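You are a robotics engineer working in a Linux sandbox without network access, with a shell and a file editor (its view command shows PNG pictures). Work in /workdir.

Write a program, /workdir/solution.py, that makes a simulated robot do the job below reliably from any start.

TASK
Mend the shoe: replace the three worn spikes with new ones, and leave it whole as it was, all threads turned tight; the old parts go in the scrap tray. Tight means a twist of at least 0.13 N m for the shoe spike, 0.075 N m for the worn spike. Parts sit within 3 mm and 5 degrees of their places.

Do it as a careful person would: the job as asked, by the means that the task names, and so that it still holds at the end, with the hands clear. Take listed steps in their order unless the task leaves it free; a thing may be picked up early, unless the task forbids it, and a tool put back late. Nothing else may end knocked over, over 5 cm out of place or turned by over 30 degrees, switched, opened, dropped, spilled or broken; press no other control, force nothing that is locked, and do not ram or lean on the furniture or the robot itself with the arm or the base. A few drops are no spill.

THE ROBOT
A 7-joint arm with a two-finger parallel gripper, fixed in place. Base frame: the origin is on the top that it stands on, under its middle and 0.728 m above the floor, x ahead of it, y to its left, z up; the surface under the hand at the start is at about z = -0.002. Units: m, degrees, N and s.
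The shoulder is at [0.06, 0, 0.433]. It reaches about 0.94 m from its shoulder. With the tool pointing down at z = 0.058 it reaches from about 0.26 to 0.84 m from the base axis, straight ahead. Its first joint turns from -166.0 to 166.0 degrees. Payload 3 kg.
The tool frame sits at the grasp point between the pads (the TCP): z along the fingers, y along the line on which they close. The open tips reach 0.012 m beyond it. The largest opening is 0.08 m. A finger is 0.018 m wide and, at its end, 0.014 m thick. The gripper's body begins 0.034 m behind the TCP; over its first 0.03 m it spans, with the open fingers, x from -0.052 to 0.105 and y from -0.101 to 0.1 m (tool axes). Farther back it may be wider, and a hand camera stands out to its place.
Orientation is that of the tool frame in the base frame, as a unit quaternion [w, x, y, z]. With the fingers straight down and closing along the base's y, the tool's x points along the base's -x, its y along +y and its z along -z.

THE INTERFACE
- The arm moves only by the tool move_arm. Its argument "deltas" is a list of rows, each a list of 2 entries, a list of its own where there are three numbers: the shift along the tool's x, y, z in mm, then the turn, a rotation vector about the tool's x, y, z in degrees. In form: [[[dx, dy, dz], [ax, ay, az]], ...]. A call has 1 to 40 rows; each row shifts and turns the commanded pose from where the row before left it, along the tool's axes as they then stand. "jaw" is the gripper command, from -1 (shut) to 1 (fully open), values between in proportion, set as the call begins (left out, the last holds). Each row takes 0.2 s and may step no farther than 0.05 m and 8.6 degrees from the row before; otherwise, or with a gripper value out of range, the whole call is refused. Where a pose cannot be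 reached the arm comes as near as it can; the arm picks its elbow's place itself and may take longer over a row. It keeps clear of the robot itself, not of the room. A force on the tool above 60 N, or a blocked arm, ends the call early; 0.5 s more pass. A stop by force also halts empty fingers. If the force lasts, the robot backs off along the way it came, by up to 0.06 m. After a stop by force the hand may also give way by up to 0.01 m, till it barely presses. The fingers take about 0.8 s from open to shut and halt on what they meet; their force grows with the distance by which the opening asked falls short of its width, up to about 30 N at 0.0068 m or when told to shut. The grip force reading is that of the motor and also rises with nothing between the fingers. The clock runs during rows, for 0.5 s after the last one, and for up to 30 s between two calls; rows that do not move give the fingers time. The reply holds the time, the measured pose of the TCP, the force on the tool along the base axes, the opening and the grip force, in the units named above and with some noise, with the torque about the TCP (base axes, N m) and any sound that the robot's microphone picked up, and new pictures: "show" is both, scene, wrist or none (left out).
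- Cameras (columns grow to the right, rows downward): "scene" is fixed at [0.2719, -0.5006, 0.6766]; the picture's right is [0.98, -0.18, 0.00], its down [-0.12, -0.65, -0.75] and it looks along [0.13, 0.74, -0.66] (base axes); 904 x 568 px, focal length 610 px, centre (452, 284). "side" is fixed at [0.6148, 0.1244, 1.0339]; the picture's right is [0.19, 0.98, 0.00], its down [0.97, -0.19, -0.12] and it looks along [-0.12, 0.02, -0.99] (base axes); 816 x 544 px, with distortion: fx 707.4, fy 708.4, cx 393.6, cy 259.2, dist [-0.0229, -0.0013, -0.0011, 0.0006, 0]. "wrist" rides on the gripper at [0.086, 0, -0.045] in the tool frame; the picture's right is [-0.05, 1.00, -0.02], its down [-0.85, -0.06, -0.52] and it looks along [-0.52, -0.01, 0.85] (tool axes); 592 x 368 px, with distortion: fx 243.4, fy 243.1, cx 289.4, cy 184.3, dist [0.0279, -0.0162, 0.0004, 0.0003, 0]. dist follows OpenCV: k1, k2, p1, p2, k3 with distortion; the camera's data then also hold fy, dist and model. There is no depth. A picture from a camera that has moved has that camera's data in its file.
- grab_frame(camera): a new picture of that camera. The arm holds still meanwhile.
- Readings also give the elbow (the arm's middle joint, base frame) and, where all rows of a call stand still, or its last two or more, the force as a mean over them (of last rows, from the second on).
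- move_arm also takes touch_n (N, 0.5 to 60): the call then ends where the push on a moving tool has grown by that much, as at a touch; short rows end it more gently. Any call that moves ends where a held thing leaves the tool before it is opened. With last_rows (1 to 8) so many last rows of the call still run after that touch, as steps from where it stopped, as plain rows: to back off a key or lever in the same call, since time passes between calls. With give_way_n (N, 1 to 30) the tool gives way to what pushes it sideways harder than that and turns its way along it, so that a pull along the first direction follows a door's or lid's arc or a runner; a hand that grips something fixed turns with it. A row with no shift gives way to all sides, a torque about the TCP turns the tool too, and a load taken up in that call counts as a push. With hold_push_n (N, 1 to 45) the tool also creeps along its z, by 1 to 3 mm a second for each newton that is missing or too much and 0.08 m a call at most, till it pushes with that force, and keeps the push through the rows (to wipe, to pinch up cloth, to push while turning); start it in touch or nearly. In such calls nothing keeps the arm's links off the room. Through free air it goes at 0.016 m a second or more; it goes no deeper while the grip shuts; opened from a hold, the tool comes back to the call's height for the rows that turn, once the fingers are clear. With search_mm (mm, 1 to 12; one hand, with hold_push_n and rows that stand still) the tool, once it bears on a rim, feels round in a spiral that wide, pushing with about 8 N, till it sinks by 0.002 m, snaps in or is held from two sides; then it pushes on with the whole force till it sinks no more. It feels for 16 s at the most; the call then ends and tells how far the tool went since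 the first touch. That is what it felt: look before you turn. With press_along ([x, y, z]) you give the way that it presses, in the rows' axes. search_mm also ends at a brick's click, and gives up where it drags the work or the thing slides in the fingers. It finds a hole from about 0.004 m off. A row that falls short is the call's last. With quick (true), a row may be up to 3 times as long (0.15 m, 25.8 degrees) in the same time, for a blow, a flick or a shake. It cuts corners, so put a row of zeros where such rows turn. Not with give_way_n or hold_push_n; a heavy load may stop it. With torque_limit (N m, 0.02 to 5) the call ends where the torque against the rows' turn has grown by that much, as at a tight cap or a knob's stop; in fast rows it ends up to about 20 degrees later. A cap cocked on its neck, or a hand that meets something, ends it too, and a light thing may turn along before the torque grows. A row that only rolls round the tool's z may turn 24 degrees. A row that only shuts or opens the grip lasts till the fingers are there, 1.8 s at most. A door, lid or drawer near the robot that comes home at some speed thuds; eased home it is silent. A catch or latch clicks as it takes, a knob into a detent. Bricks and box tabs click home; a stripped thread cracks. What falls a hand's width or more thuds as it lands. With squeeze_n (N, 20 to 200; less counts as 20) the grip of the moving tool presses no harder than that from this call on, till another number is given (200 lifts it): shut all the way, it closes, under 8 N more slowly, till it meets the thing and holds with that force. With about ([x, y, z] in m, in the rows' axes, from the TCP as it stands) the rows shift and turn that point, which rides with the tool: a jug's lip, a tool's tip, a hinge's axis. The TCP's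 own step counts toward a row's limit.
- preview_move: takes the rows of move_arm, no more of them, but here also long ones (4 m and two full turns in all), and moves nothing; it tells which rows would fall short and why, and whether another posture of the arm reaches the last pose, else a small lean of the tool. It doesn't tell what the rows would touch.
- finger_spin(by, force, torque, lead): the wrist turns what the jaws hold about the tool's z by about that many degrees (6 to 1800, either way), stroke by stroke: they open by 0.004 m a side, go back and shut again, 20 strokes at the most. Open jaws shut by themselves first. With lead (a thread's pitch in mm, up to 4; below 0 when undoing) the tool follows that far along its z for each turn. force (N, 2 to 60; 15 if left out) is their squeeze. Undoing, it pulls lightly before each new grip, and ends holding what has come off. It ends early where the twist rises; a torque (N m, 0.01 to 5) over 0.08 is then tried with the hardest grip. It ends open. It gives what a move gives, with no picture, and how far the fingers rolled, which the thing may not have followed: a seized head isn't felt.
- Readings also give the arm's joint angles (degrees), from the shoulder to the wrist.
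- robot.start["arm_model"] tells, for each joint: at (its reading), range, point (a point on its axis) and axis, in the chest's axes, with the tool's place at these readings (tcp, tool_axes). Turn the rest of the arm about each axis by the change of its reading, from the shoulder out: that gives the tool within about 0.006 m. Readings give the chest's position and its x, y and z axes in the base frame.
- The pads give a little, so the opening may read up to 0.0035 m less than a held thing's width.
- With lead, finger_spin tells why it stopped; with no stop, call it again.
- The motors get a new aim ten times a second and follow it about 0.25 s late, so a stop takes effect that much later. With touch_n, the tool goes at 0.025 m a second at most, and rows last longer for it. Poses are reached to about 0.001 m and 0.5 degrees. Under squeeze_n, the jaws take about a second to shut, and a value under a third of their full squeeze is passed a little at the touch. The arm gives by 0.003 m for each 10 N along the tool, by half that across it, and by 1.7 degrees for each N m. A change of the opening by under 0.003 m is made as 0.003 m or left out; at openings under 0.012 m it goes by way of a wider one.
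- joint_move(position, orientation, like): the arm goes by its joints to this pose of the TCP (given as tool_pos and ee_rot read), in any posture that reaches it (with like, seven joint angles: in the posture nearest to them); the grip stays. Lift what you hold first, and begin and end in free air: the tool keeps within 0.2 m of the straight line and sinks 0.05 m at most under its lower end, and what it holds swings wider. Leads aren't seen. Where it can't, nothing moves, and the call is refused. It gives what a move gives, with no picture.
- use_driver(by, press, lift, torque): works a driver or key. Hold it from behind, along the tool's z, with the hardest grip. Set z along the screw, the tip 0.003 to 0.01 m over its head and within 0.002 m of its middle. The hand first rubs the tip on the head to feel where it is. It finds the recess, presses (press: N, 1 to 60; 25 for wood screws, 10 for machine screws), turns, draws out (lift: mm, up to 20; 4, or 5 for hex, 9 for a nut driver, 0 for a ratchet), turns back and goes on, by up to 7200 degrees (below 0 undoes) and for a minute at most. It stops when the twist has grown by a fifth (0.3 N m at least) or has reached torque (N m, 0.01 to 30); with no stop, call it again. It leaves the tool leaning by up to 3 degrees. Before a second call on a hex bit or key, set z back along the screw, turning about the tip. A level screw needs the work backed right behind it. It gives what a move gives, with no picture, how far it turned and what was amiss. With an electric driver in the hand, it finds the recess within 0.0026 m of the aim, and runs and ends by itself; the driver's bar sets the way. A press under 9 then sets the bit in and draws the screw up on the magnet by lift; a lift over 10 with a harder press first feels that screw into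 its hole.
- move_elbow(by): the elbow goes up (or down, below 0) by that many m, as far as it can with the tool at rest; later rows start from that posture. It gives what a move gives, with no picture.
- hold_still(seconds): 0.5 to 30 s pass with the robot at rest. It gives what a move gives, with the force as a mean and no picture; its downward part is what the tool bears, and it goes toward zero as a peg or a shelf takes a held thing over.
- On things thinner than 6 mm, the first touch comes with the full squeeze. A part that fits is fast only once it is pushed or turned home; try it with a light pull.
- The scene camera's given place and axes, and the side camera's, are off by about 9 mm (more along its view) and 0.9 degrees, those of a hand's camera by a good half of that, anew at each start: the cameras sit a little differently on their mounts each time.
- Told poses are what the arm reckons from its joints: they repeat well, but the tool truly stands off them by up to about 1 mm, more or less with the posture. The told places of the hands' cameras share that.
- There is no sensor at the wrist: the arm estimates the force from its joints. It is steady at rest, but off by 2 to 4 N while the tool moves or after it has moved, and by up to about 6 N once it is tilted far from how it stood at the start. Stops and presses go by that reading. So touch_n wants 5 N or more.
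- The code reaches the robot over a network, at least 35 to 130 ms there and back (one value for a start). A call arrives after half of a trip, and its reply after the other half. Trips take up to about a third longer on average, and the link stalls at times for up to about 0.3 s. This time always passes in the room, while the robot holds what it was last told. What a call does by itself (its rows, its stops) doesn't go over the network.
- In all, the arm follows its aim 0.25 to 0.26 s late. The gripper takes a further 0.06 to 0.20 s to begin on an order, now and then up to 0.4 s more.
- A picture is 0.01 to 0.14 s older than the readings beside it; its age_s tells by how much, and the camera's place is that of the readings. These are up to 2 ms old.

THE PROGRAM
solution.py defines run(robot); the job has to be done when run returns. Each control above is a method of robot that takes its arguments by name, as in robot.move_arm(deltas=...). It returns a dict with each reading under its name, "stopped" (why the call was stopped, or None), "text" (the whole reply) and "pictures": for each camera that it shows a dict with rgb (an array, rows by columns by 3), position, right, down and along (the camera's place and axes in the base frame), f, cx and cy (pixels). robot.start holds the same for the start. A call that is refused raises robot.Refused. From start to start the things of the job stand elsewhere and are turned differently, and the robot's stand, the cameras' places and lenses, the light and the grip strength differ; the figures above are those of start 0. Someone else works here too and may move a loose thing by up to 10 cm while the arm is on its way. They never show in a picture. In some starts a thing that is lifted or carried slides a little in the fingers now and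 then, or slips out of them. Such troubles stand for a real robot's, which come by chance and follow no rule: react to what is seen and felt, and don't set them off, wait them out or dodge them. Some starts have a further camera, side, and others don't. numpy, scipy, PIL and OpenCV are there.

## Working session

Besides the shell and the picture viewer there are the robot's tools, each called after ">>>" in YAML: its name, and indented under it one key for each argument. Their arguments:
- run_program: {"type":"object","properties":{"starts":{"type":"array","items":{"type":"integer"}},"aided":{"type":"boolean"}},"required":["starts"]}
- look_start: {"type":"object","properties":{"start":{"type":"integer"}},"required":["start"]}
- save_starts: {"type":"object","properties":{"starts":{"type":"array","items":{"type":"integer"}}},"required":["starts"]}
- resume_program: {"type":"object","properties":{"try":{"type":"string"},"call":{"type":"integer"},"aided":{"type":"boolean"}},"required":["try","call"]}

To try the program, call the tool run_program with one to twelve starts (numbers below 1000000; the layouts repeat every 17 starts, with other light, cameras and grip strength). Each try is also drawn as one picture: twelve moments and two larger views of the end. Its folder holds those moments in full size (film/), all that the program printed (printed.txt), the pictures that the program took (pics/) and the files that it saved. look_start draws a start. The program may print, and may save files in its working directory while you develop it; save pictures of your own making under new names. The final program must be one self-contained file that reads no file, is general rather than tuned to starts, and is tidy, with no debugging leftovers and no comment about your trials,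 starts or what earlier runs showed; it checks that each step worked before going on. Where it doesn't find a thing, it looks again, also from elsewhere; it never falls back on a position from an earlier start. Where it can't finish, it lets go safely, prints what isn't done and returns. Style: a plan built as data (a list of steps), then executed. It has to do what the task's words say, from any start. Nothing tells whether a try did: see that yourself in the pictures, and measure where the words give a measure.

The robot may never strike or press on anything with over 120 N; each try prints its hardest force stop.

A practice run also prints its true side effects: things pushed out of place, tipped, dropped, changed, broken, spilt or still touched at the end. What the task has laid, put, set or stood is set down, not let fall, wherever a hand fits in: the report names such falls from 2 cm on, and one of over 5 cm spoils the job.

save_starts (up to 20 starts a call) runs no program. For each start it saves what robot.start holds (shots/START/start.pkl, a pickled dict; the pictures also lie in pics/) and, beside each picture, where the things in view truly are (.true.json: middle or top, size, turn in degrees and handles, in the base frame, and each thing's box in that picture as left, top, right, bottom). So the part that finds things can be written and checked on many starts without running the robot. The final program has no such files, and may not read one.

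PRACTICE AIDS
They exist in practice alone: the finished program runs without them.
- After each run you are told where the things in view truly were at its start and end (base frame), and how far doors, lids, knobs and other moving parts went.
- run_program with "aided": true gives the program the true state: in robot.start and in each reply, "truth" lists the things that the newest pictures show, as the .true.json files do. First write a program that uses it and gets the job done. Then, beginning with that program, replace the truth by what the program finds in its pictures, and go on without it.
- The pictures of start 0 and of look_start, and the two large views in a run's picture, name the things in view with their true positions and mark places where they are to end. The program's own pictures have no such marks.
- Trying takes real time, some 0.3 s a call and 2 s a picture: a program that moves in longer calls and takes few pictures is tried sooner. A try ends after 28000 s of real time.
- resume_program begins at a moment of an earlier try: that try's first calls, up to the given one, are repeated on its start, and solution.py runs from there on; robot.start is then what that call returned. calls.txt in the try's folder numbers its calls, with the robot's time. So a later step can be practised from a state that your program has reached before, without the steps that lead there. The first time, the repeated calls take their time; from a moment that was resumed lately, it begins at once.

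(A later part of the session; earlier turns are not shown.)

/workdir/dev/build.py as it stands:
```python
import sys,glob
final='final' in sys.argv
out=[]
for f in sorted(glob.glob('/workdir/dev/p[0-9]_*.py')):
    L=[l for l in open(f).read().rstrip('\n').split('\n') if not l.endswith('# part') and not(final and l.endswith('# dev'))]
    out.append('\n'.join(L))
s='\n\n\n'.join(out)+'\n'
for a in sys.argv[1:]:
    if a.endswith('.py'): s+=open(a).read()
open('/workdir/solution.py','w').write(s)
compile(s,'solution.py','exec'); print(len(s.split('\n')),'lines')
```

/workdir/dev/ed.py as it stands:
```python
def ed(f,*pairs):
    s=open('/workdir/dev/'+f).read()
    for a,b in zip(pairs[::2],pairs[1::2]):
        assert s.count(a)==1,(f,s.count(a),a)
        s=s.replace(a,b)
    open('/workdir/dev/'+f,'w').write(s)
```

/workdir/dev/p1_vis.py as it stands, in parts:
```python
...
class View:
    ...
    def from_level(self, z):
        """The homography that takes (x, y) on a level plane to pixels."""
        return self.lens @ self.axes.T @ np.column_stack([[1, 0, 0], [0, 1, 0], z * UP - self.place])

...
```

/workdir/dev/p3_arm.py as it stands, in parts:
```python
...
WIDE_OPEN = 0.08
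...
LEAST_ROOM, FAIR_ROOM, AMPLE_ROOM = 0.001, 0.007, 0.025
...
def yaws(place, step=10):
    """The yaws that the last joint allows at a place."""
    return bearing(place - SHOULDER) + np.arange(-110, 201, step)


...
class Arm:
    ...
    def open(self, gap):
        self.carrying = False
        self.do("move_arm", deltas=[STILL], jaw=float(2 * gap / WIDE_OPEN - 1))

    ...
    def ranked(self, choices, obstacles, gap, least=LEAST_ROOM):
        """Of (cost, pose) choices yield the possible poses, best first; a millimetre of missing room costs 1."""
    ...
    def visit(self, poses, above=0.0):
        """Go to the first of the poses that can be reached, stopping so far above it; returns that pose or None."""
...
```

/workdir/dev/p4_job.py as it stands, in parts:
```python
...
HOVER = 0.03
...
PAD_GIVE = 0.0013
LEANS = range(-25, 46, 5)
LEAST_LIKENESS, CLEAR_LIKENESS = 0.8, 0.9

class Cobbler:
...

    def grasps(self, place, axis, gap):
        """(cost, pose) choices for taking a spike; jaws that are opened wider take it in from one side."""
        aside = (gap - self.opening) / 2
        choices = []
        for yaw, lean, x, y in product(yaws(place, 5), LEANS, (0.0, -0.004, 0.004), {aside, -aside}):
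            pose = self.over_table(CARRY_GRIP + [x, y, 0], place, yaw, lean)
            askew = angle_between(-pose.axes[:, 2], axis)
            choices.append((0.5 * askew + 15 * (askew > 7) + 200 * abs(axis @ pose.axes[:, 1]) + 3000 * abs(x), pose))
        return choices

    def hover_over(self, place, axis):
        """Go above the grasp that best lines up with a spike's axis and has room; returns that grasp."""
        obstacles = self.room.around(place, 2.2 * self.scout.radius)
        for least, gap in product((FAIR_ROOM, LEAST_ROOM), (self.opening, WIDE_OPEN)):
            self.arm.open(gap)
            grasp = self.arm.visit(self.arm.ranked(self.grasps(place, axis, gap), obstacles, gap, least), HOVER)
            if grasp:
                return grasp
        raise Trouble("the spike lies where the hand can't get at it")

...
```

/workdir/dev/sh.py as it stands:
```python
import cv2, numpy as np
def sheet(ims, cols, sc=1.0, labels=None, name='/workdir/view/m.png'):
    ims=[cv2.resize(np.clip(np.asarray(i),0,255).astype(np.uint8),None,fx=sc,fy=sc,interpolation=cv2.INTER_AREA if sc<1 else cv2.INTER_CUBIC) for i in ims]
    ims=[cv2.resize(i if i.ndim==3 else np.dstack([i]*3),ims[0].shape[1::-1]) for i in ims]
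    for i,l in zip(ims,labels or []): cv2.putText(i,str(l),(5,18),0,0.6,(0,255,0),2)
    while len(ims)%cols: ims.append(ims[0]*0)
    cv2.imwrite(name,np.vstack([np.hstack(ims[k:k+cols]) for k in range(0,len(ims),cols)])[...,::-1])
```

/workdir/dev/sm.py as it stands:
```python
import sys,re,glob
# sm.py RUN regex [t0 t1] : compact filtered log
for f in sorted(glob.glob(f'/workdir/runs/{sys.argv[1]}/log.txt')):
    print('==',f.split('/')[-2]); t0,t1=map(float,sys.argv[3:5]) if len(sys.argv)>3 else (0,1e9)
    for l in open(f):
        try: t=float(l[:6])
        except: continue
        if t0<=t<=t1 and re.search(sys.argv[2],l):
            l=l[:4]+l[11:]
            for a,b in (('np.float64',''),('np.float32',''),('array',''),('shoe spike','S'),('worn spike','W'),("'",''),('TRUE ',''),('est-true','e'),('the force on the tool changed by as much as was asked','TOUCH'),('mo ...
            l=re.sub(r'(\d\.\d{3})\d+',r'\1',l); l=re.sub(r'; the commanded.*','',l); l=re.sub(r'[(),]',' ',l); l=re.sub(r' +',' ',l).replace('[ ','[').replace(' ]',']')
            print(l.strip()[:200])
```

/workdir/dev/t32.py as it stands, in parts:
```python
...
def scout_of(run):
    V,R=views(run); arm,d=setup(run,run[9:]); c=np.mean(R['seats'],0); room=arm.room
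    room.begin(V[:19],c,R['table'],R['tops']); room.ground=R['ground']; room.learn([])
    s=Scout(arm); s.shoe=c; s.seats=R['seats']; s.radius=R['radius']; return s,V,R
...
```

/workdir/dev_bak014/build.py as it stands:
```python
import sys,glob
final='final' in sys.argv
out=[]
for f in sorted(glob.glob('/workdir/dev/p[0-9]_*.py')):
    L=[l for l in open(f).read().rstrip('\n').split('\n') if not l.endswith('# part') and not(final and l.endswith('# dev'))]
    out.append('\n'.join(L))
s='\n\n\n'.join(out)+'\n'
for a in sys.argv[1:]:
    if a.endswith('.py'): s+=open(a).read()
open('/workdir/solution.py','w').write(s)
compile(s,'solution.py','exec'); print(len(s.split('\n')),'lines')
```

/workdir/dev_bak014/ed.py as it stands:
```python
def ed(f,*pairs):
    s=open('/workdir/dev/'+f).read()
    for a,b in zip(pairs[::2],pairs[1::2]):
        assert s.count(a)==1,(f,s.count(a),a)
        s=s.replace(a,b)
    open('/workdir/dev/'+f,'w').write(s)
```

View /workdir/view/m.png

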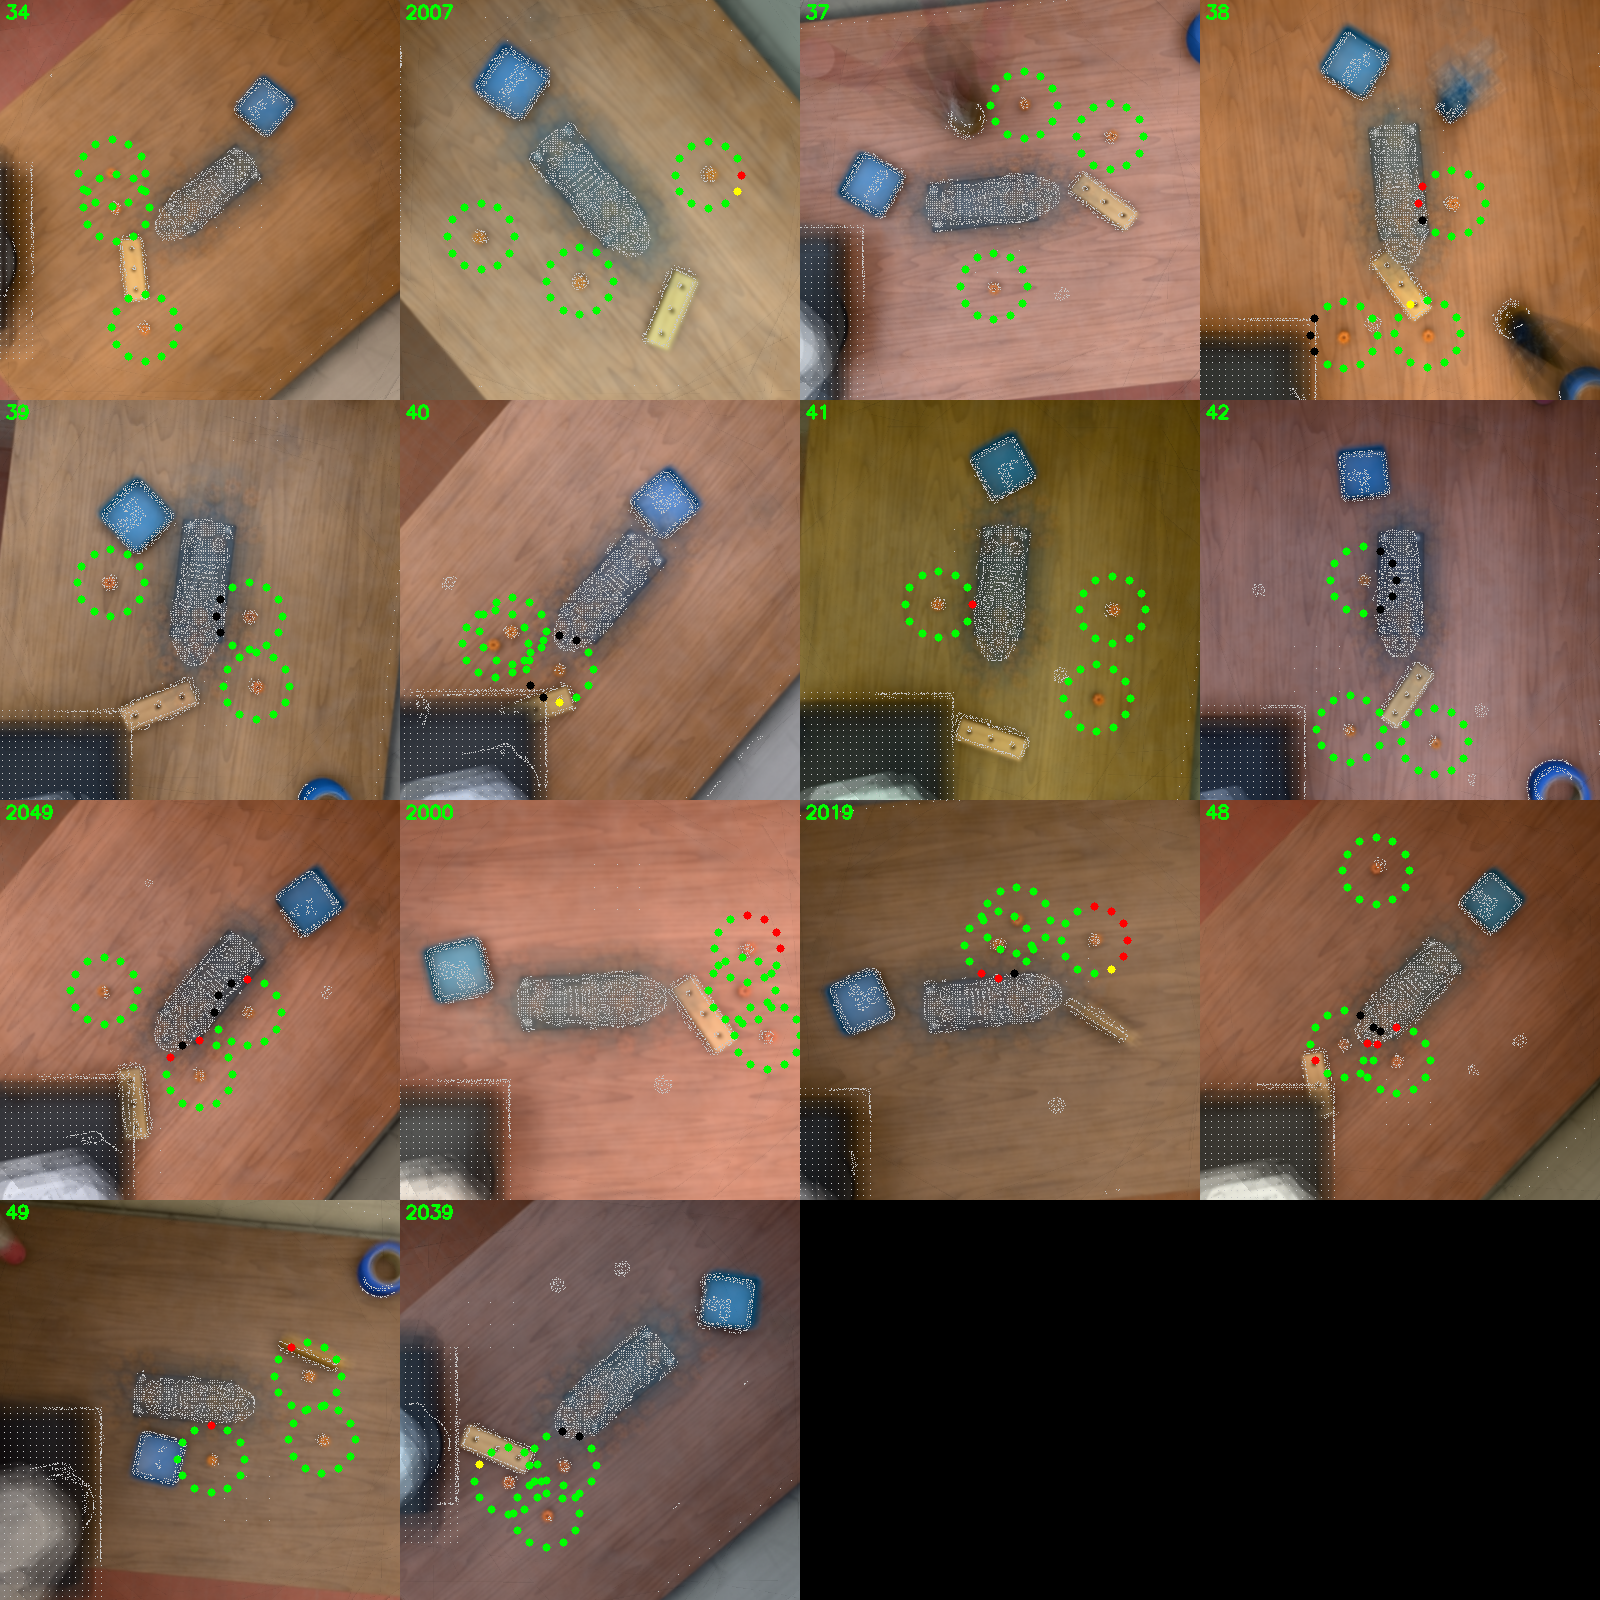

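```bash
cd /workdir/dev; cat > /tmp/e.py <<'E'
from ed import ed
ed('p4_job.py','''    def grasps(self, place, axis, gap):
        """(cost, pose) choices for taking a spike; jaws that are opened wider take it in from one side."""
        aside = (gap - self.opening) / 2
        choices = []
        for yaw, lean, x, y in product(yaws(place, 5), LEANS, (0.0, -0.004, 0.004), {aside, -aside}):
''','''    def grasps(self, place, axis, gap, offsets):
        """(cost, pose) choices for taking a spike so far off the pads' middle; wider jaws take it in from one side."""
        aside = (gap - self.opening) / 2
        choices = []
        for yaw, lean, x, y in product(yaws(place, 5), LEANS, offsets, {aside, -aside}):
''','''        for least, gap in product((FAIR_ROOM, LEAST_ROOM), (self.opening, WIDE_OPEN)):
            self.arm.open(gap)
            grasp = self.arm.visit(self.arm.ranked(self.grasps(place, axis, gap), obstacles, gap, least), HOVER)
''','''        for (least, offsets), gap in product(PAD_OFFSETS.items(), (self.opening, WIDE_OPEN)):
            self.arm.open(gap)
            choices = self.grasps(place, axis, gap, offsets)
            grasp = self.arm.visit(self.arm.ranked(choices, obstacles, gap, least), HOVER)
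''','''LEANS = range(-25, 46, 5)
''','''LEANS = range(-25, 51, 5)
# For the room that a grasp has to have: how far off the middle of the pads it may take a spike.
PAD_OFFSETS = {FAIR_ROOM: (0.0, -0.004, 0.004), LEAST_ROOM: (0.0, -0.004, 0.004, -0.0075, 0.0075)}
''')
E
PYTHONPATH=.:$PYTHONPATH python /tmp/e.py; python build.py; python -c "print([(n,n%17) for n in range(4000,4017)])"
```

```text
1644 lines
[(4000, 5), (4001, 6), (4002, 7), (4003, 8), (4004, 9), (4005, 10), (4006, 11), (4007, 12), (4008, 13), (4009, 14), (4010, 15), (4011, 16), (4012, 0), (4013, 1), (4014, 2), (4015, 3), (4016, 4)]
```

>>> run_program:
  starts: [3007,3015,3006,3016,2039,4001,4005,4004,4009,4008]
  aided: true

```text
start 3007: the program ran to its end; ended at 951 s after 462 calls; force stops 0; side effects: none; picture: runs/030_start3007/film.png
truly, at the start (base frame, m): shoe spike middle [0.466, 0.228, 0.13], turned -5.0 degrees; shoe spike middle [0.614, 0.29, 0.004], turned 138.0 degrees; shoe spike middle [0.397, 0.103, 0.004], turned -128.0 degrees; shoe spike middle [0.375, 0.212, 0.13], turned -5.0 degrees; shoe spike middle [0.646, 0.147, 0.004], turned -140.0 degrees; shoe spike middle [0.261, 0.225, 0.13], turned -5.0 degrees; shoe spike middle [0.265, 0.269, 0.13], turned -5.0 degrees; worn spike middle [0.38, 0.26, 0.13], turned -5.0 degrees; worn spike middle [0.421, 0.206, 0.13], turned -5.0 degrees; worn spike middle [0.426, 0.258, 0.13], turned -5.0 degrees; spike scrap top [0.279, 0.106, 0.001], turned -104.0 degrees; lid middle [-0.044, 0.564, 0.166], turned 44.0 degrees; air freshener can middle [-0.044, 0.564, 0.084], turned 44.0 degrees
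truly, at the end (base frame, m): shoe spike middle [0.466, 0.228, 0.13], turned -2.0 degrees; shoe spike middle [0.421, 0.206, 0.13], turned -151.0 degrees; shoe spike middle [0.426, 0.258, 0.13], turned -59.0 degrees; shoe spike middle [0.375, 0.212, 0.13], turned -1.0 degrees; shoe spike middle [0.38, 0.26, 0.13], turned -32.0 degrees; shoe spike middle [0.261, 0.225, 0.13], turned -2.0 degrees; shoe spike middle [0.265, 0.269, 0.13], turned -3.0 degrees; worn spike middle [0.292, 0.128, 0.008], turned 35.0 degrees; worn spike middle [0.281, 0.079, 0.008], turned 66.0 degrees; worn spike middle [0.279, 0.106, 0.008], turned 21.0 degrees; spike scrap top [0.279, 0.106, 0.001], turned -104.0 degrees; scrap tray middle [0.279, 0.106, 0.008], turned -104.0 degrees; spike block middle [0.613, 0.337, 0.02], turned 157.0 degrees
The shoe is mended.
clock 951 cpu 134 real 1001 pics 71

start 3015: the program ran to its end; ended at 1111 s after 543 calls; force stops 0; side effects: none; picture: runs/030_start3015/film.png
truly, at the start (base frame, m): shoe spike middle [0.199, 0.34, 0.141], turned -131.0 degrees; shoe spike middle [0.209, 0.396, 0.141], turned -131.0 degrees; shoe spike middle [0.073, 0.351, 0.0], turned -63.0 degrees; shoe spike middle [0.244, 0.433, 0.141], turned -131.0 degrees; shoe spike middle [0.034, 0.323, 0.0], turned -144.0 degrees; shoe spike middle [0.179, 0.266, 0.0], turned -146.0 degrees; shoe spike middle [0.369, 0.497, 0.141], turned -131.0 degrees; worn spike middle [0.331, 0.529, 0.141], turned -131.0 degrees; worn spike middle [0.253, 0.357, 0.141], turned -131.0 degrees; worn spike middle [0.285, 0.398, 0.141], turned -131.0 degrees; spike scrap top [0.414, 0.636, -0.004], turned -140.0 degrees
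truly, at the end (base frame, m): shoe spike middle [0.199, 0.34, 0.141], turned -130.0 degrees; shoe spike middle [0.209, 0.396, 0.141], turned -130.0 degrees; shoe spike middle [0.285, 0.398, 0.141], turned 47.0 degrees; shoe spike middle [0.244, 0.433, 0.141], turned -129.0 degrees; shoe spike middle [0.331, 0.529, 0.141], turned 126.0 degrees; shoe spike middle [0.253, 0.357, 0.141], turned -77.0 degrees; shoe spike middle [0.369, 0.497, 0.141], turned -130.0 degrees; worn spike middle [0.415, 0.637, 0.004], turned 52.0 degrees; worn spike middle [0.44, 0.653, 0.004], turned -157.0 degrees; worn spike middle [0.399, 0.664, 0.004], turned -60.0 degrees; spike scrap top [0.415, 0.637, -0.004], turned -140.0 degrees; scrap tray middle [0.415, 0.637, 0.004], turned -140.0 degrees
The shoe is mended.
clock 1111 cpu 173 real 1175 pics 84

start 3006: the program ran to its end; ended at 1077 s after 597 calls; force stops 0; side effects: none; picture: runs/030_start3006/film.png
truly, at the start (base frame, m): shoe spike middle [0.243, 0.699, 0.004], turned -81.0 degrees; shoe spike middle [0.24, 0.388, 0.132], turned -134.0 degrees; shoe spike middle [0.278, 0.35, 0.132], turned -134.0 degrees; shoe spike middle [0.274, 0.42, 0.132], turned -134.0 degrees; shoe spike middle [0.171, 0.309, 0.004], turned -179.0 degrees; shoe spike middle [0.289, 0.272, 0.004], turned 39.0 degrees; shoe spike middle [0.391, 0.472, 0.132], turned -134.0 degrees; worn spike middle [0.228, 0.338, 0.132], turned -134.0 degrees; worn spike middle [0.358, 0.503, 0.132], turned -134.0 degrees; worn spike middle [0.31, 0.386, 0.132], turned -134.0 degrees; spike scrap top [0.5, 0.627, 0.001], turned -134.0 degrees; spike block middle [0.114, 0.22, 0.003], turned -80.0 degrees
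truly, at the end (base frame, m): shoe spike middle [0.358, 0.503, 0.133], turned 35.0 degrees; shoe spike middle [0.24, 0.388, 0.133], turned -130.0 degrees; shoe spike middle [0.278, 0.35, 0.132], turned -133.0 degrees; shoe spike middle [0.274, 0.42, 0.133], turned -131.0 degrees; shoe spike middle [0.228, 0.338, 0.133], turned 26.0 degrees; shoe spike middle [0.31, 0.386, 0.133], turned 124.0 degrees; shoe spike middle [0.391, 0.472, 0.133], turned -132.0 degrees; worn spike middle [0.478, 0.642, 0.007], turned -173.0 degrees; worn spike middle [0.503, 0.629, 0.007], turned 136.0 degrees; worn spike middle [0.488, 0.604, 0.007], turned -71.0 degrees; spike scrap top [0.501, 0.628, 0.001], turned -134.0 degrees; scrap tray middle [0.501, 0.628, 0.007], turned -134.0 degrees
The shoe is mended.
clock 1078 cpu 168 real 1177 pics 99

start 3016: the program ran to its end; ended at 1209 s after 666 calls; force stops 0; side effects: none; picture: runs/030_start3016/film.png
truly, at the start (base frame, m): shoe spike middle [0.246, 0.323, 0.143], turned -95.0 degrees; shoe spike middle [0.472, 0.207, 0.005], turned 99.0 degrees; shoe spike middle [0.278, 0.367, 0.143], turned -95.0 degrees; shoe spike middle [0.116, 0.418, 0.005], turned -137.0 degrees; shoe spike middle [0.507, 0.406, 0.005], turned -71.0 degrees; shoe spike middle [0.24, 0.548, 0.143], turned -95.0 degrees; shoe spike middle [0.289, 0.544, 0.143], turned -95.0 degrees; worn spike middle [0.281, 0.418, 0.143], turned -95.0 degrees; worn spike middle [0.228, 0.423, 0.143], turned -95.0 degrees; worn spike middle [0.222, 0.372, 0.143], turned -95.0 degrees; spike scrap top [0.262, 0.722, 0.002], turned -61.0 degrees; spike block middle [0.234, 0.12, 0.005], turned -19.0 degrees
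truly, at the end (base frame, m): shoe spike middle [0.246, 0.323, 0.144], turned -91.0 degrees; shoe spike middle [0.281, 0.418, 0.143], turned 163.0 degrees; shoe spike middle [0.278, 0.367, 0.143], turned -92.0 degrees; shoe spike middle [0.228, 0.423, 0.143], turned 53.0 degrees; shoe spike middle [0.222, 0.372, 0.143], turned -13.0 degrees; shoe spike middle [0.24, 0.548, 0.143], turned -92.0 degrees; shoe spike middle [0.289, 0.544, 0.143], turned -92.0 degrees; worn spike middle [0.248, 0.748, 0.009], turned -29.0 degrees; worn spike middle [0.277, 0.698, 0.009], turned -25.0 degrees; worn spike middle [0.262, 0.723, 0.009], turned -96.0 degrees; spike scrap top [0.262, 0.722, 0.002], turned -61.0 degrees; scrap tray middle [0.262, 0.722, 0.009], turned -61.0 degrees
The shoe is mended.
clock 1209 cpu 205 real 1352 pics 114

start 2039: the program ran to its end; ended at 1019 s after 575 calls; force stops 0; side effects: none; picture: runs/030_start2039/film.png
truly, at the start (base frame, m): shoe spike middle [0.351, -0.155, 0.005], turned -120.0 degrees; shoe spike middle [0.42, 0.104, 0.145], turned -140.0 degrees; shoe spike middle [0.457, 0.06, 0.145], turned -140.0 degrees; shoe spike middle [0.388, -0.045, 0.005], turned 162.0 degrees; shoe spike middle [0.495, 0.095, 0.145], turned -140.0 degrees; shoe spike middle [0.265, -0.081, 0.005], turned 125.0 degrees; shoe spike middle [0.592, 0.179, 0.145], turned -140.0 degrees; worn spike middle [0.402, 0.051, 0.145], turned -140.0 degrees; worn spike middle [0.461, 0.136, 0.145], turned -140.0 degrees; worn spike middle [0.56, 0.217, 0.145], turned -140.0 degrees; spike scrap top [0.755, 0.319, 0.001], turned -97.0 degrees
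truly, at the end (base frame, m): shoe spike middle [0.56, 0.217, 0.145], turned 123.0 degrees; shoe spike middle [0.42, 0.104, 0.145], turned -137.0 degrees; shoe spike middle [0.457, 0.06, 0.145], turned -139.0 degrees; shoe spike middle [0.402, 0.051, 0.145], turned -95.0 degrees; shoe spike middle [0.495, 0.095, 0.145], turned -138.0 degrees; shoe spike middle [0.461, 0.136, 0.145], turned -126.0 degrees; shoe spike middle [0.592, 0.179, 0.145], turned -139.0 degrees; worn spike middle [0.758, 0.291, 0.009], turned -164.0 degrees; worn spike middle [0.729, 0.321, 0.009], turned 83.0 degrees; worn spike middle [0.758, 0.321, 0.009], turned 107.0 degrees; spike scrap top [0.756, 0.321, 0.001], turned -97.0 degrees; scrap tray middle [0.756, 0.321, 0.009], turned -97.0 degrees
Not done: make sure that sound spike 2 is tight
clock 1019 cpu 143 real 1049 pics 84

start 4001: the program ran to its end; ended at 1060 s after 528 calls; force stops 0; side effects: none; picture: runs/030_start4001/film.png
truly, at the start (base frame, m): shoe spike middle [0.199, 0.34, 0.141], turned -131.0 degrees; shoe spike middle [0.209, 0.396, 0.141], turned -131.0 degrees; shoe spike middle [0.073, 0.351, 0.0], turned -63.0 degrees; shoe spike middle [0.245, 0.433, 0.141], turned -131.0 degrees; shoe spike middle [0.034, 0.323, 0.0], turned -144.0 degrees; shoe spike middle [0.179, 0.266, 0.0], turned -146.0 degrees; shoe spike middle [0.369, 0.497, 0.141], turned -131.0 degrees; worn spike middle [0.331, 0.529, 0.141], turned -131.0 degrees; worn spike middle [0.253, 0.357, 0.141], turned -131.0 degrees; worn spike middle [0.285, 0.398, 0.141], turned -131.0 degrees; spike scrap top [0.414, 0.636, -0.004], turned -140.0 degrees; spike block middle [0.13, 0.182, 0.0], turned 19.0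 degrees
truly, at the end (base frame, m): shoe spike middle [0.199, 0.34, 0.141], turned -128.0 degrees; shoe spike middle [0.209, 0.396, 0.141], turned -127.0 degrees; shoe spike middle [0.331, 0.529, 0.141], turned 50.0 degrees; shoe spike middle [0.245, 0.433, 0.141], turned -127.0 degrees; shoe spike middle [0.285, 0.398, 0.141], turned 134.0 degrees; shoe spike middle [0.253, 0.357, 0.141], turned -134.0 degrees; shoe spike middle [0.369, 0.497, 0.141], turned -128.0 degrees; worn spike middle [0.401, 0.664, 0.004], turned -64.0 degrees; worn spike middle [0.441, 0.653, 0.004], turned -157.0 degrees; worn spike middle [0.415, 0.637, 0.004], turned 57.0 degrees; spike scrap top [0.415, 0.637, -0.004], turned -140.0 degrees; scrap tray middle [0.415, 0.637, 0.004], turned -140.0 degrees
The shoe is mended.
clock 1060 cpu 163 real 1152 pics 86

start 4005: the program ran to its end; ended at 1120 s after 548 calls; force stops 0; side effects: none; picture: runs/030_start4005/film.png
truly, at the start (base frame, m): shoe spike middle [0.349, 0.218, 0.136], turned -95.0 degrees; shoe spike middle [0.325, 0.267, 0.136], turned -95.0 degrees; shoe spike middle [0.541, 0.427, 0.001], turned -55.0 degrees; shoe spike middle [0.332, 0.316, 0.136], turned -95.0 degrees; shoe spike middle [0.487, 0.028, 0.001], turned -57.0 degrees; shoe spike middle [0.272, 0.215, 0.001], turned 168.0 degrees; shoe spike middle [0.392, 0.435, 0.136], turned -95.0 degrees; worn spike middle [0.345, 0.439, 0.136], turned -95.0 degrees; worn spike middle [0.383, 0.311, 0.136], turned -95.0 degrees; worn spike middle [0.381, 0.262, 0.136], turned -95.0 degrees; spike scrap top [0.419, 0.599, -0.002], turned -75.0 degrees; scrap tray middle [0.419, 0.599, 0.005], turned -75.0 degrees
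truly, at the end (base frame, m): shoe spike middle [0.349, 0.218, 0.136], turned -93.0 degrees; shoe spike middle [0.325, 0.267, 0.136], turned -93.0 degrees; shoe spike middle [0.345, 0.439, 0.136], turned 38.0 degrees; shoe spike middle [0.332, 0.316, 0.136], turned -92.0 degrees; shoe spike middle [0.383, 0.311, 0.136], turned 60.0 degrees; shoe spike middle [0.381, 0.262, 0.136], turned 65.0 degrees; shoe spike middle [0.392, 0.435, 0.136], turned -93.0 degrees; worn spike middle [0.42, 0.602, 0.005], turned -41.0 degrees; worn spike middle [0.434, 0.577, 0.005], turned -17.0 degrees; worn spike middle [0.404, 0.626, 0.005], turned -8.0 degrees; spike scrap top [0.42, 0.601, -0.002], turned -75.0 degrees; stored wine bottle middle [0.585, 0.281, 0.154], turned 20.0 degrees; spike block middle [0.338, 0.035, 0.001], turned 38.0 degrees
The shoe is mended.
clock 1120 cpu 187 real 1225 pics 84

start 4004: the program ran to its end; ended at 1053 s after 498 calls; force stops 0; side effects: none; picture: runs/030_start4004/film.png
truly, at the start (base frame, m): shoe spike middle [0.228, 0.308, 0.14], turned -131.0 degrees; shoe spike middle [0.237, 0.362, 0.14], turned -131.0 degrees; shoe spike middle [0.281, 0.325, 0.14], turned -131.0 degrees; shoe spike middle [0.272, 0.4, 0.14], turned -131.0 degrees; shoe spike middle [0.295, 0.221, 0.001], turned -165.0 degrees; shoe spike middle [0.081, 0.409, 0.001], turned 96.0 degrees; shoe spike middle [0.404, 0.36, 0.001], turned -178.0 degrees; worn spike middle [0.313, 0.365, 0.14], turned -131.0 degrees; worn spike middle [0.356, 0.495, 0.14], turned -131.0 degrees; worn spike middle [0.394, 0.463, 0.14], turned -131.0 degrees; spike scrap top [0.539, 0.604, -0.003], turned -144.0 degrees; scrap tray middle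 [0.539, 0.604, 0.005], turned -144.0 degrees
truly, at the end (base frame, m): shoe spike middle [0.228, 0.308, 0.14], turned -130.0 degrees; shoe spike middle [0.237, 0.362, 0.14], turned -129.0 degrees; shoe spike middle [0.281, 0.325, 0.14], turned -129.0 degrees; shoe spike middle [0.272, 0.4, 0.14], turned -130.0 degrees; shoe spike middle [0.356, 0.495, 0.14], turned -143.0 degrees; shoe spike middle [0.394, 0.463, 0.14], turned 120.0 degrees; shoe spike middle [0.313, 0.365, 0.14], turned 172.0 degrees; worn spike middle [0.554, 0.58, 0.005], turned -54.0 degrees; worn spike middle [0.513, 0.592, 0.005], turned -124.0 degrees; worn spike middle [0.54, 0.606, 0.005], turned -124.0 degrees; spike scrap top [0.54, 0.605, -0.003], turned -143.0 degrees; spike block middle [0.148, 0.161, 0.0], turned 96.0 degrees
The shoe is mended.
clock 1053 cpu 156 real 1149 pics 80

start 4009: the program ran to its end; ended at 464 s after 223 calls; force stops 0; side effects: spike worn7 is still touched; picture: runs/030_start4009/film.png
truly, at the start (base frame, m): shoe spike middle [0.243, 0.699, 0.004], turned -81.0 degrees; shoe spike middle [0.24, 0.388, 0.132], turned -134.0 degrees; shoe spike middle [0.278, 0.35, 0.132], turned -134.0 degrees; shoe spike middle [0.274, 0.42, 0.132], turned -134.0 degrees; shoe spike middle [0.171, 0.309, 0.004], turned -179.0 degrees; shoe spike middle [0.289, 0.272, 0.004], turned 39.0 degrees; shoe spike middle [0.391, 0.472, 0.132], turned -134.0 degrees; worn spike middle [0.228, 0.338, 0.132], turned -134.0 degrees; worn spike middle [0.358, 0.503, 0.132], turned -134.0 degrees; worn spike middle [0.31, 0.386, 0.132], turned -134.0 degrees; spike scrap top [0.5, 0.627, 0.001], turned -134.0 degrees; spike block middle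 [0.114, 0.22, 0.003], turned -80.0 degrees
truly, at the end (base frame, m): shoe spike middle [0.358, 0.503, 0.133], turned -56.0 degrees; shoe spike middle [0.24, 0.388, 0.132], turned -134.0 degrees; shoe spike middle [0.278, 0.35, 0.132], turned -134.0 degrees; shoe spike middle [0.274, 0.42, 0.132], turned -134.0 degrees; shoe spike middle [0.171, 0.309, 0.004], turned -179.0 degrees; shoe spike middle [0.289, 0.272, 0.004], turned 39.0 degrees; shoe spike middle [0.391, 0.472, 0.132], turned -134.0 degrees; worn spike middle [0.228, 0.338, 0.132], turned -134.0 degrees; worn spike middle [0.155, 0.593, 0.004], turned -107.0 degrees; worn spike middle [0.31, 0.385, 0.171], turned -133.0 degrees; spike scrap top [0.5, 0.627, 0.001], turned -134.0 degrees; spike block middle [0.114, 0.22, 0.003], turned -80.0 degrees; scrap tray middle [0.5, 0.627, 0.007], turned -134.0 degrees
^^^^^^^^^^^^^^^^^^^^^^^^^^^^^^^
AssertionError: dev cut-off

clock 464 cpu 105 real 630 pics 35

start 4008: the program ran to its end; ended at 1261 s after 682 calls; force stops 0; side effects: none; picture: runs/030_start4008/film.png
truly, at the start (base frame, m): shoe spike middle [0.548, 0.431, 0.146], turned 6.0 degrees; shoe spike middle [0.654, 0.554, 0.004], turned 105.0 degrees; shoe spike middle [0.437, 0.543, 0.004], turned 154.0 degrees; shoe spike middle [0.452, 0.393, 0.146], turned 6.0 degrees; shoe spike middle [0.446, 0.447, 0.146], turned 6.0 degrees; shoe spike middle [0.323, 0.381, 0.146], turned 6.0 degrees; shoe spike middle [0.479, 0.598, 0.004], turned 64.0 degrees; worn spike middle [0.504, 0.397, 0.146], turned 6.0 degrees; worn spike middle [0.498, 0.455, 0.146], turned 6.0 degrees; worn spike middle [0.318, 0.431, 0.146], turned 6.0 degrees; spike scrap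 top [0.132, 0.414, 0.001], turned 22.0 degrees; spike block middle [0.66, 0.376, 0.022], turned 147.0 degrees
truly, at the end (base frame, m): shoe spike middle [0.548, 0.431, 0.146], turned 9.0 degrees; shoe spike middle [0.498, 0.455, 0.146], turned 125.0 degrees; shoe spike middle [0.504, 0.397, 0.146], turned 2.0 degrees; shoe spike middle [0.452, 0.393, 0.146], turned 10.0 degrees; shoe spike middle [0.446, 0.447, 0.146], turned 7.0 degrees; shoe spike middle [0.323, 0.381, 0.146], turned 8.0 degrees; shoe spike middle [0.318, 0.431, 0.146], turned 133.0 degrees; worn spike middle [0.118, 0.44, 0.009], turned 100.0 degrees; worn spike middle [0.155, 0.43, 0.009], turned 23.0 degrees; worn spike middle [0.122, 0.386, 0.009], turned 138.0 degrees; spike scrap top [0.132, 0.415, 0.001], turned 22.0 degrees; spike block middle [0.66, 0.376, 0.022], turned 147.0 degrees
The shoe is mended.
clock 1261 cpu 206 real 1326 pics 120
```

```bash
cd /workdir/dev; python sm.py '030_*' 'TROUBLE|leant|blocked|crack|thud|above 60|force stop' | cut -c1-160 | awk '{k=$0; sub(/^[0-9]+/,"",k); if(k!=p) print; p=k}'; python sm.py '030_start4009' '^(?!.*(picture|stroke|   \. |seat))' 0 470 | cut -c1-170 | awk '{k=$0; sub(/^[0-9]+/,"",k); if(!(k in s)) print; s[k]=1}' | head -40
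```

```text
== 030_start2039
899 TROUBLE make sure that sound spike 2 is tight the fingers find no spike in the seat
== 030_start3006
815 TROUBLE start new spike 3 in its thread the arm did not get to its place stopped in row 4: TOUCH
== 030_start3007
== 030_start3015
== 030_start3016
338 ! {7 touch_n: 12} [0.116 0.416 0.154] [-70. -0. 0.] 0.0 [0.8 1.2 -1.5] -0.07 [83 15 -1 151 1 13 69] heard: thud stopped in row 5: the held thing left the to
340 TROUBLE start new spike 1 in its thread the spike slipped out of the fingers
== 030_start4001
821 TROUBLE start new spike 3 in its thread the new spike is not where it was expected
== 030_start4004
== 030_start4005
== 030_start4008
747 TROUBLE lay W 3 in the scrap tray the spike slipped out of the fingers
== 030_start4009
259 TROUBLE lay W 1 in the scrap tray the hand finds no way there
464 TROUBLE lay W 2 in the scrap tray the hand finds no way there
== 030_start4009
0 STEP look the work over
53 on_sole [14 0.18 0.012 14 0.18 0.012 14 0.18 0.012 14 0.17 0.012 9 0.07 0.011 13 0.06 0.011 13 0.06 0.011]
53 calibrate 7 [1.248 -0.839 -1.982 -2.401 -4.661 -3.063] px 0.063
53 chart R 0.010 table -0.002 spares [[0.243 0.698 0.005] [0.288 0.271 0.006] [0.170 0.309 0.006]] [13 13 9] Tray middle= [0.499 0.625 -0.003] half= 0.051 turn= -43.715 s
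100 on_sole [19 0.19 0.012 19 0.18 0.011 19 0.18 0.011 19 0.18 0.011 12 0.07 0.011 18 0.07 0.011 17 0.06 0.011]
105 ranked 0.1 [0.390 0.470 0.152] [20. 0. 0.] room 0.025
118 ! {40 touch_n: 6} [0.390 0.471 0.151] [20. -0. 0.] 0.0 [-0.1 -2.3 1.0] 0.06 [64 32 -8 121 10 28 -27] stopped in row 33: TOUCH
118 felt S [0.391 0.472 0.132] e [-0.9 -1.7 1.1] tilt 0 yaw -134.0 0.022
119 calibrate 7 [1.076 -1.641 -3.968 -3.598 -4.286 -5.715] px 0.081
119 chart R 0.010 table -0.002 spares [[0.242 0.699 0.006] [0.288 0.271 0.006] [0.170 0.308 0.006]] [16 16 10] Tray middle= [0.499 0.626 -0.002] half= 0.051 turn= -43.572
119 STEP find the scrap tray
172 tray [0.5 0.627 -0.002] 0.052 -44 holds 0.0
172 STEP unscrew W 1
181 go_over 4 13 [2. 0. 16. 25. 25. 25. 25. 25. 25. 25. 25. 25. 25. 25. 22. 6. 3. 2. 2. 0. 2. 18. 25. 25. 25. 11. 0. 0. 7. 24. 25. 25.]
207 ! finger_spin {lead: -3.0 by: -90.0 force: 30} [0.357 0.503 0.144] [19. -0. 0.] 0.032 [-1.9 -3.3 -1.5] 0.0 [41 35 18 118 -20 30 -6] fingers rolled: -90.0
210 ! {9 touch_n: 12} [0.357 0.503 0.144] [19. -0. 0.] 0.020 [-1.8 -3.3 -1.4] -0.03 [41 35 18 118 -20 30 -6] stopped in row 7: TOUCH
222 ! finger_spin {lead: -3.0 by: -90.0 force: 30} [0.357 0.503 0.144] [20. -0. 0.] 0.032 [-0.9 -1.6 -0.3] 0.05 [40 35 18 118 -21 30 -6] fingers rolled: -90.0
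225 ! {9 touch_n: 12} [0.357 0.503 0.144] [20. -0. 0.] 0.020 [-0.8 -1.5 -0.2] 0.01 [40 35 18 118 -21 30 -6] stopped in row 6: TOUCH
238 ! finger_spin {lead: -3.0 by: -90.0 force: 30} [0.357 0.503 0.147] [20. -0. 0.] 0.032 [-0.8 -1.4 -1.2] -0.01 [40 35 18 118 -21 30 -6] fingers rolled: -90.0
241 ! {9 touch_n: 12} [0.357 0.503 0.147] [20. -0. 0.] 0.020 [-0.9 -1.4 -1.2] -0.02 [40 35 18 118 -21 30 -6] stopped in row 7: TOUCH
254 ! finger_spin {lead: -3.0 by: -90.0 force: 30} [0.357 0.502 0.146] [20. -0. -0.] 0.032 [0.2 -1.9 1.1] -0.02 [40 35 18 118 -22 30 -5] fingers rolled: -90.0
259 STEP lay W 1 in the scrap tray
259 TROUBLE lay W 1 in the scrap tray the hand finds no way there
259 ranked 0.0 [0.155 0.592 0.014] [25. 0. 0.] room 0.025
275 ! {22 touch_n: 6} [0.155 0.592 0.014] [25. -0. 0.] 0.020 [-1.3 -1.8 0.0] -0.07 [80 54 1 107 -2 20 -24] stopped in row 16: TOUCH
277 set down W [0.155 0.593 0.004] e [0.3 -1. 1.6] tilt 0 yaw -107.0 0.022
282 STEP start new spike 1 in its thread
305 find_spare [0.242 0.699 0.006] [[0.242 0.699 0.006] 6 [0.170 0.309 0.006] 3]
305 spare S [0.243 0.699 0.004] e [-0.3 0.3 0.3] tilt 0 yaw -81.0 0.022
305 centred S [0.243 0.699 0.004] e [-0.4 0.4 1.2] tilt 0 yaw -81.0 0.022
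312 ranked 0.0 [0.242 0.699 0.014] [25. 0. 0.] room 0.025
321 see 0.987 off [1.5 -0.3 -2.2] in line [-0.4 -0.3 -0.4] axis [0.021 -0.005 -0.999]
321 match S [0.243 0.699 0.004] e [1.2 -0. -2.4] tilt 0 yaw -81.0 0.022
330 see 0.962 off [0.8 0.5 -0.1] in line [0.2 0.5 0.3] axis [0.002 0.004 -1.]
330 match S [0.243 0.7 0.034] e [0.9 0.4 -1.9] tilt 1 yaw -81.0 0.022
330 held S [0.243 0.7 0.034] e [0.1 0.4 -1.4] tilt 1 yaw -81.0 0.022
339 see 0.959 off [0.6 -0.1 0.4] in line [0.4 -0.1 0.6] axis [0.007 -0.010 -0.999]
339 match S [0.358 0.504 0.163] e [0.7 0.2 -0.9] tilt 1 yaw -102.0 0.022
339 held S [0.358 0.504 0.163] e [0.4 0.2 -0.7] tilt 1 yaw -102.0 0.022
```

```bash
cd /workdir/dev; cat > topv.py <<'E'
from t32 import *
from p4_job import *
from sh import sheet
def top(s,V,cc,span=0.6,N=500,minz=0.03):
    S=N/span; H=np.array([[1/S,0,cc[0]-N/2/S],[0,-1/S,cc[1]+N/2/S],[0,0,1]])
    acc=np.zeros((N,N,3)); w=np.zeros((N,N))
    for v in V[:14]:
        W=lambda im:cv2.warpPerspective(im,v.from_level(s.room.table)@H,(N,N),flags=cv2.INTER_LINEAR|cv2.WARP_INVERSE_MAP)
        u=W(v.usable); acc+=W(v.rgb)*u[...,None]; w+=u
    im=(0.7*acc/np.maximum(w,1)[...,None]).astype(np.uint8)
    px=lambda p:np.column_stack([(p[:,0]-cc[0])*S+N/2,N/2-(p[:,1]-cc[1])*S]).astype(np.int32)
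    P=np.vstack([s.room.tops,s.room.fixed]); P=P[P[:,2]>minz]; P=P[np.argsort(P[:,2])]; q=px(P); ok=np.all((q>=1)&(q<N-1),axis=1)
    col=cv2.applyColorMap(np.clip(P[ok,2]/0.35*255,0,255).astype(np.uint8)[None],cv2.COLORMAP_JET)[0][:,::-1]
    for d in ((0,0),(0,1),(1,0),(1,1)): im[q[ok,1]+d[0],q[ok,0]+d[1]]=col
    return im
if __name__=='__main__':
    import sys
    run=sys.argv[1]; s,V,R=scout_of(run); cc=np.array([float(sys.argv[2]),float(sys.argv[3])])
    film=cv2.imread(sorted(glob.glob(f'../runs/{run}/film/*.png'))[int(sys.argv[4])])[...,::-1]
    ims=[top(s,V,cc),cv2.resize(film,(800,500))]+[cv2.resize(V[int(i)].rgb,(800,500)).astype(np.uint8) for i in sys.argv[5:6]]
    sheet([np.hstack(ims)],1,0.85)
E
python topv.py 030_start4009 0.42 0.55 -1 21; python sm.py '030_start2039' '^(?!.*picture)' 880 915 | cut -c1-200;  python sm.py '030_start2039' 'on_sole|TRUE seat' | cut -c1-200
```

```text
== 030_start2039
888 ! finger_spin {lead: 3.0 by: 120.0 force: 30 torque: 0.22} [0.496 0.093 0.157] [105. -0. -0.] 0.034 [-0.7 0.6 -1.7] -0.17 [-8 18 17 146 -18 17 -93] fingers rolled: 2.0 stopped: the twist at the wr
888 stroke S [0.495 0.095 0.145] e [1.6 -0.1 0.7] tilt 0 yaw -138.0 0.024
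890 . {4} [0.496 0.094 0.187] [105. -0. -0.] 0.034 [0.8 -0.5 -1.9] -0.03 [-11 13 21 147 -13 21 -96]
891 . {1} [0.496 0.094 0.187] [105. -0. -0.] 0.034 [0.7 -0.6 -1.9] -0.04 [-11 13 21 147 -13 21 -96]
891 see 0.994 off [0.1 0.4 0.1] in line [0.1 0.4 0.1] axis [0.030 -0.010 -0.999]
891 match S [0.495 0.095 0.145] e [0.9 -1. -0.6] tilt 0 yaw -138.0 0.024
891 STEP make sure that sound spike 2 is tight
892 . {1 jaw: -0.19} [0.496 0.094 0.187] [105. -0. -0.] 0.032 [0.8 -0.5 -1.9] -0.02 [-11 13 21 147 -13 21 -96]
892 go_over 10 22 [25. 25. 25. 25. 25. 25. 25. 25. 25. 25. 25. 25. 25. 25. 25. 25. 25. 25. 25. 25. 25. 25. 25. 25. 25. 25. 25. 25. 25. 25. 25. 25.]
894 . {8} [0.376 -0.03 0.178] [111. 0. -0.] 0.032 [1.2 0.1 -2.5] 0.04 [-23 0 18 170 0 10 -110]
896 . {2 touch_n: 12} [0.376 -0.029 0.149] [110. 0. 0.] 0.032 [-0.3 -0.1 -0.8] 0.0 [-18 8 7 168 -19 4 -97]
899 ! finger_spin {lead: 3.0 by: 120.0 force: 30 torque: 0.22} [0.376 -0.029 0.149] [110. 0. 0.] 0.0 [-0.3 0.0 -0.8] 0.01 [-18 8 7 168 -19 4 -97] fingers rolled: 0.0 stopped: the jaws are shut and hol
899 stroke S [0.402 0.051 0.145] e [-25.9 -80.5 -8.1] tilt 0 yaw -95.0 0.024
899 TROUBLE make sure that sound spike 2 is tight the fingers find no spike in the seat
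899 STEP make sure that sound spike 2 is tight
900 . {1 jaw: -0.19} [0.376 -0.029 0.149] [110. 0. 0.] 0.032 [-0.3 0.0 -0.8] 0.03 [-18 8 7 168 -19 4 -97]
900 go_over 10 22 [25. 25. 25. 25. 25. 25. 25. 25. 25. 25. 25. 25. 25. 25. 25. 25. 25. 25. 25. 25. 25. 25. 25. 25. 25. 25. 25. 25. 25. 25. 25. 25.]
901 . {2} [0.375 -0.029 0.178] [110. -0. -0.] 0.032 [-1.8 0.4 -2.6] -0.15 [-27 0 22 170 3 10 -112]
903 . {2 touch_n: 12} [0.375 -0.029 0.148] [110. -0. 0.] 0.032 [0.6 -1.2 -0.2] 0.09 [-21 8 10 168 -20 5 -96]
906 ! finger_spin {lead: 3.0 by: 120.0 force: 30 torque: 0.22} [0.376 -0.028 0.149] [110. -0. 0.] 0.0 [0.5 -1.0 -0.6] 0.1 [-20 8 10 168 -20 5 -96] fingers rolled: 0.0 stopped: the jaws are shut and ho
906 stroke S [0.402 0.051 0.145] e [-25.9 -80.5 -8.1] tilt 0 yaw -95.0 0.024
906 TROUBLE make sure that sound spike 2 is tight the fingers find no spike in the seat
906 STEP make sure that sound spike 2 is tight
907 . {1 jaw: -0.19} [0.376 -0.028 0.149] [110. -0. 0.] 0.032 [0.6 -0.8 -0.6] 0.11 [-20 8 10 168 -20 5 -96]
907 go_over 10 22 [25. 25. 25. 25. 25. 25. 25. 25. 25. 25. 25. 25. 25. 25. 25. 25. 25. 25. 25. 25. 25. 25. 25. 25. 25. 25. 25. 25. 25. 25. 25. 25.]
908 . {2} [0.375 -0.030 0.178] [110. 0. -0.] 0.032 [-1.4 0.3 -2.1] 0.01 [-28 0 23 170 0 10 -111]
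910 . {2 touch_n: 12} [0.376 -0.029 0.148] [110. 0. -0.] 0.032 [-0.5 0.6 -1.9] 0.07 [-21 8 9 168 -23 4 -93]
913 ! finger_spin {lead: 3.0 by: 120.0 force: 30 torque: 0.22} [0.376 -0.029 0.148] [110. 0. -0.] 0.0 [-0.5 0.7 -1.9] 0.07 [-21 8 9 168 -23 4 -93] fingers rolled: 0.0 stopped: the jaws are shut and ho
913 stroke S [0.402 0.051 0.145] e [-25.9 -80.5 -8.1] tilt 0 yaw -95.0 0.024
913 TROUBLE make sure that sound spike 2 is tight the fingers find no spike in the seat
913 STEP make sure that sound spike 2 is tight
915 . {1 jaw: -0.19} [0.376 -0.029 0.148] [110. 0. -0.] 0.032 [-0.6 0.5 -1.9] 0.07 [-21 8 9 168 -23 4 -93]
915 go_over 10 22 [25. 25. 25. 25. 25. 25. 25. 25. 25. 25. 25. 25. 25. 25. 25. 25. 25. 25. 25. 25. 25. 25. 25. 25. 25. 25. 25. 25. 25. 25. 25. 25.]
== 030_start2039
44 on_sole [14 0.23 0.013 14 0.22 0.012 14 0.22 0.013 14 0.22 0.013 14 0.07 0.012 14 0.07 0.012 14 0.07 0.012]
87 on_sole [19 0.24 0.013 5 0.23 0.009 19 0.23 0.013 19 0.23 0.013 18 0.22 0.013 18 0.07 0.012 19 0.07 0.012 18 0.07 0.012]
104 seat S [0.495 0.095 0.145] e [1.6 -0.1 0.7] tilt 0 yaw -140.0 0.024
104 seat W [0.402 0.051 0.145] e [-25.9 -80.5 -8.1] tilt 0 yaw -140.0 0.024
104 seat S [0.457 0.06 0.145] e [1.5 0. 0.5] tilt 0 yaw -140.0 0.024
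104 seat S [0.42 0.104 0.145] e [1.2 0.1 0.5] tilt 0 yaw -140.0 0.024
104 seat S [0.592 0.179 0.145] e [1.1 0.2 1.] tilt 0 yaw -140.0 0.024
104 seat W [0.56 0.217 0.145] e [0.8 -0.1 0.4] tilt 0 yaw -140.0 0.024
104 seat W [0.461 0.136 0.145] e [0.5 -0.4 -0.3] tilt 0 yaw -140.0 0.024
104 seat W [0.402 0.051 0.145] e [1.3 -0. -0.5] tilt 0 yaw -140.0 0.024
104 seat S [0.351 -0.155 0.005] e [2.8 0.1 0.] tilt 0 yaw -120.0 0.024
104 seat S [0.265 -0.081 0.005] e [2.8 0.5 -0.1] tilt 0 yaw 125.0 0.024
104 seat S [0.388 -0.045 0.005] e [2.7 -0.2 0.2] tilt 0 yaw 162.0 0.024
```

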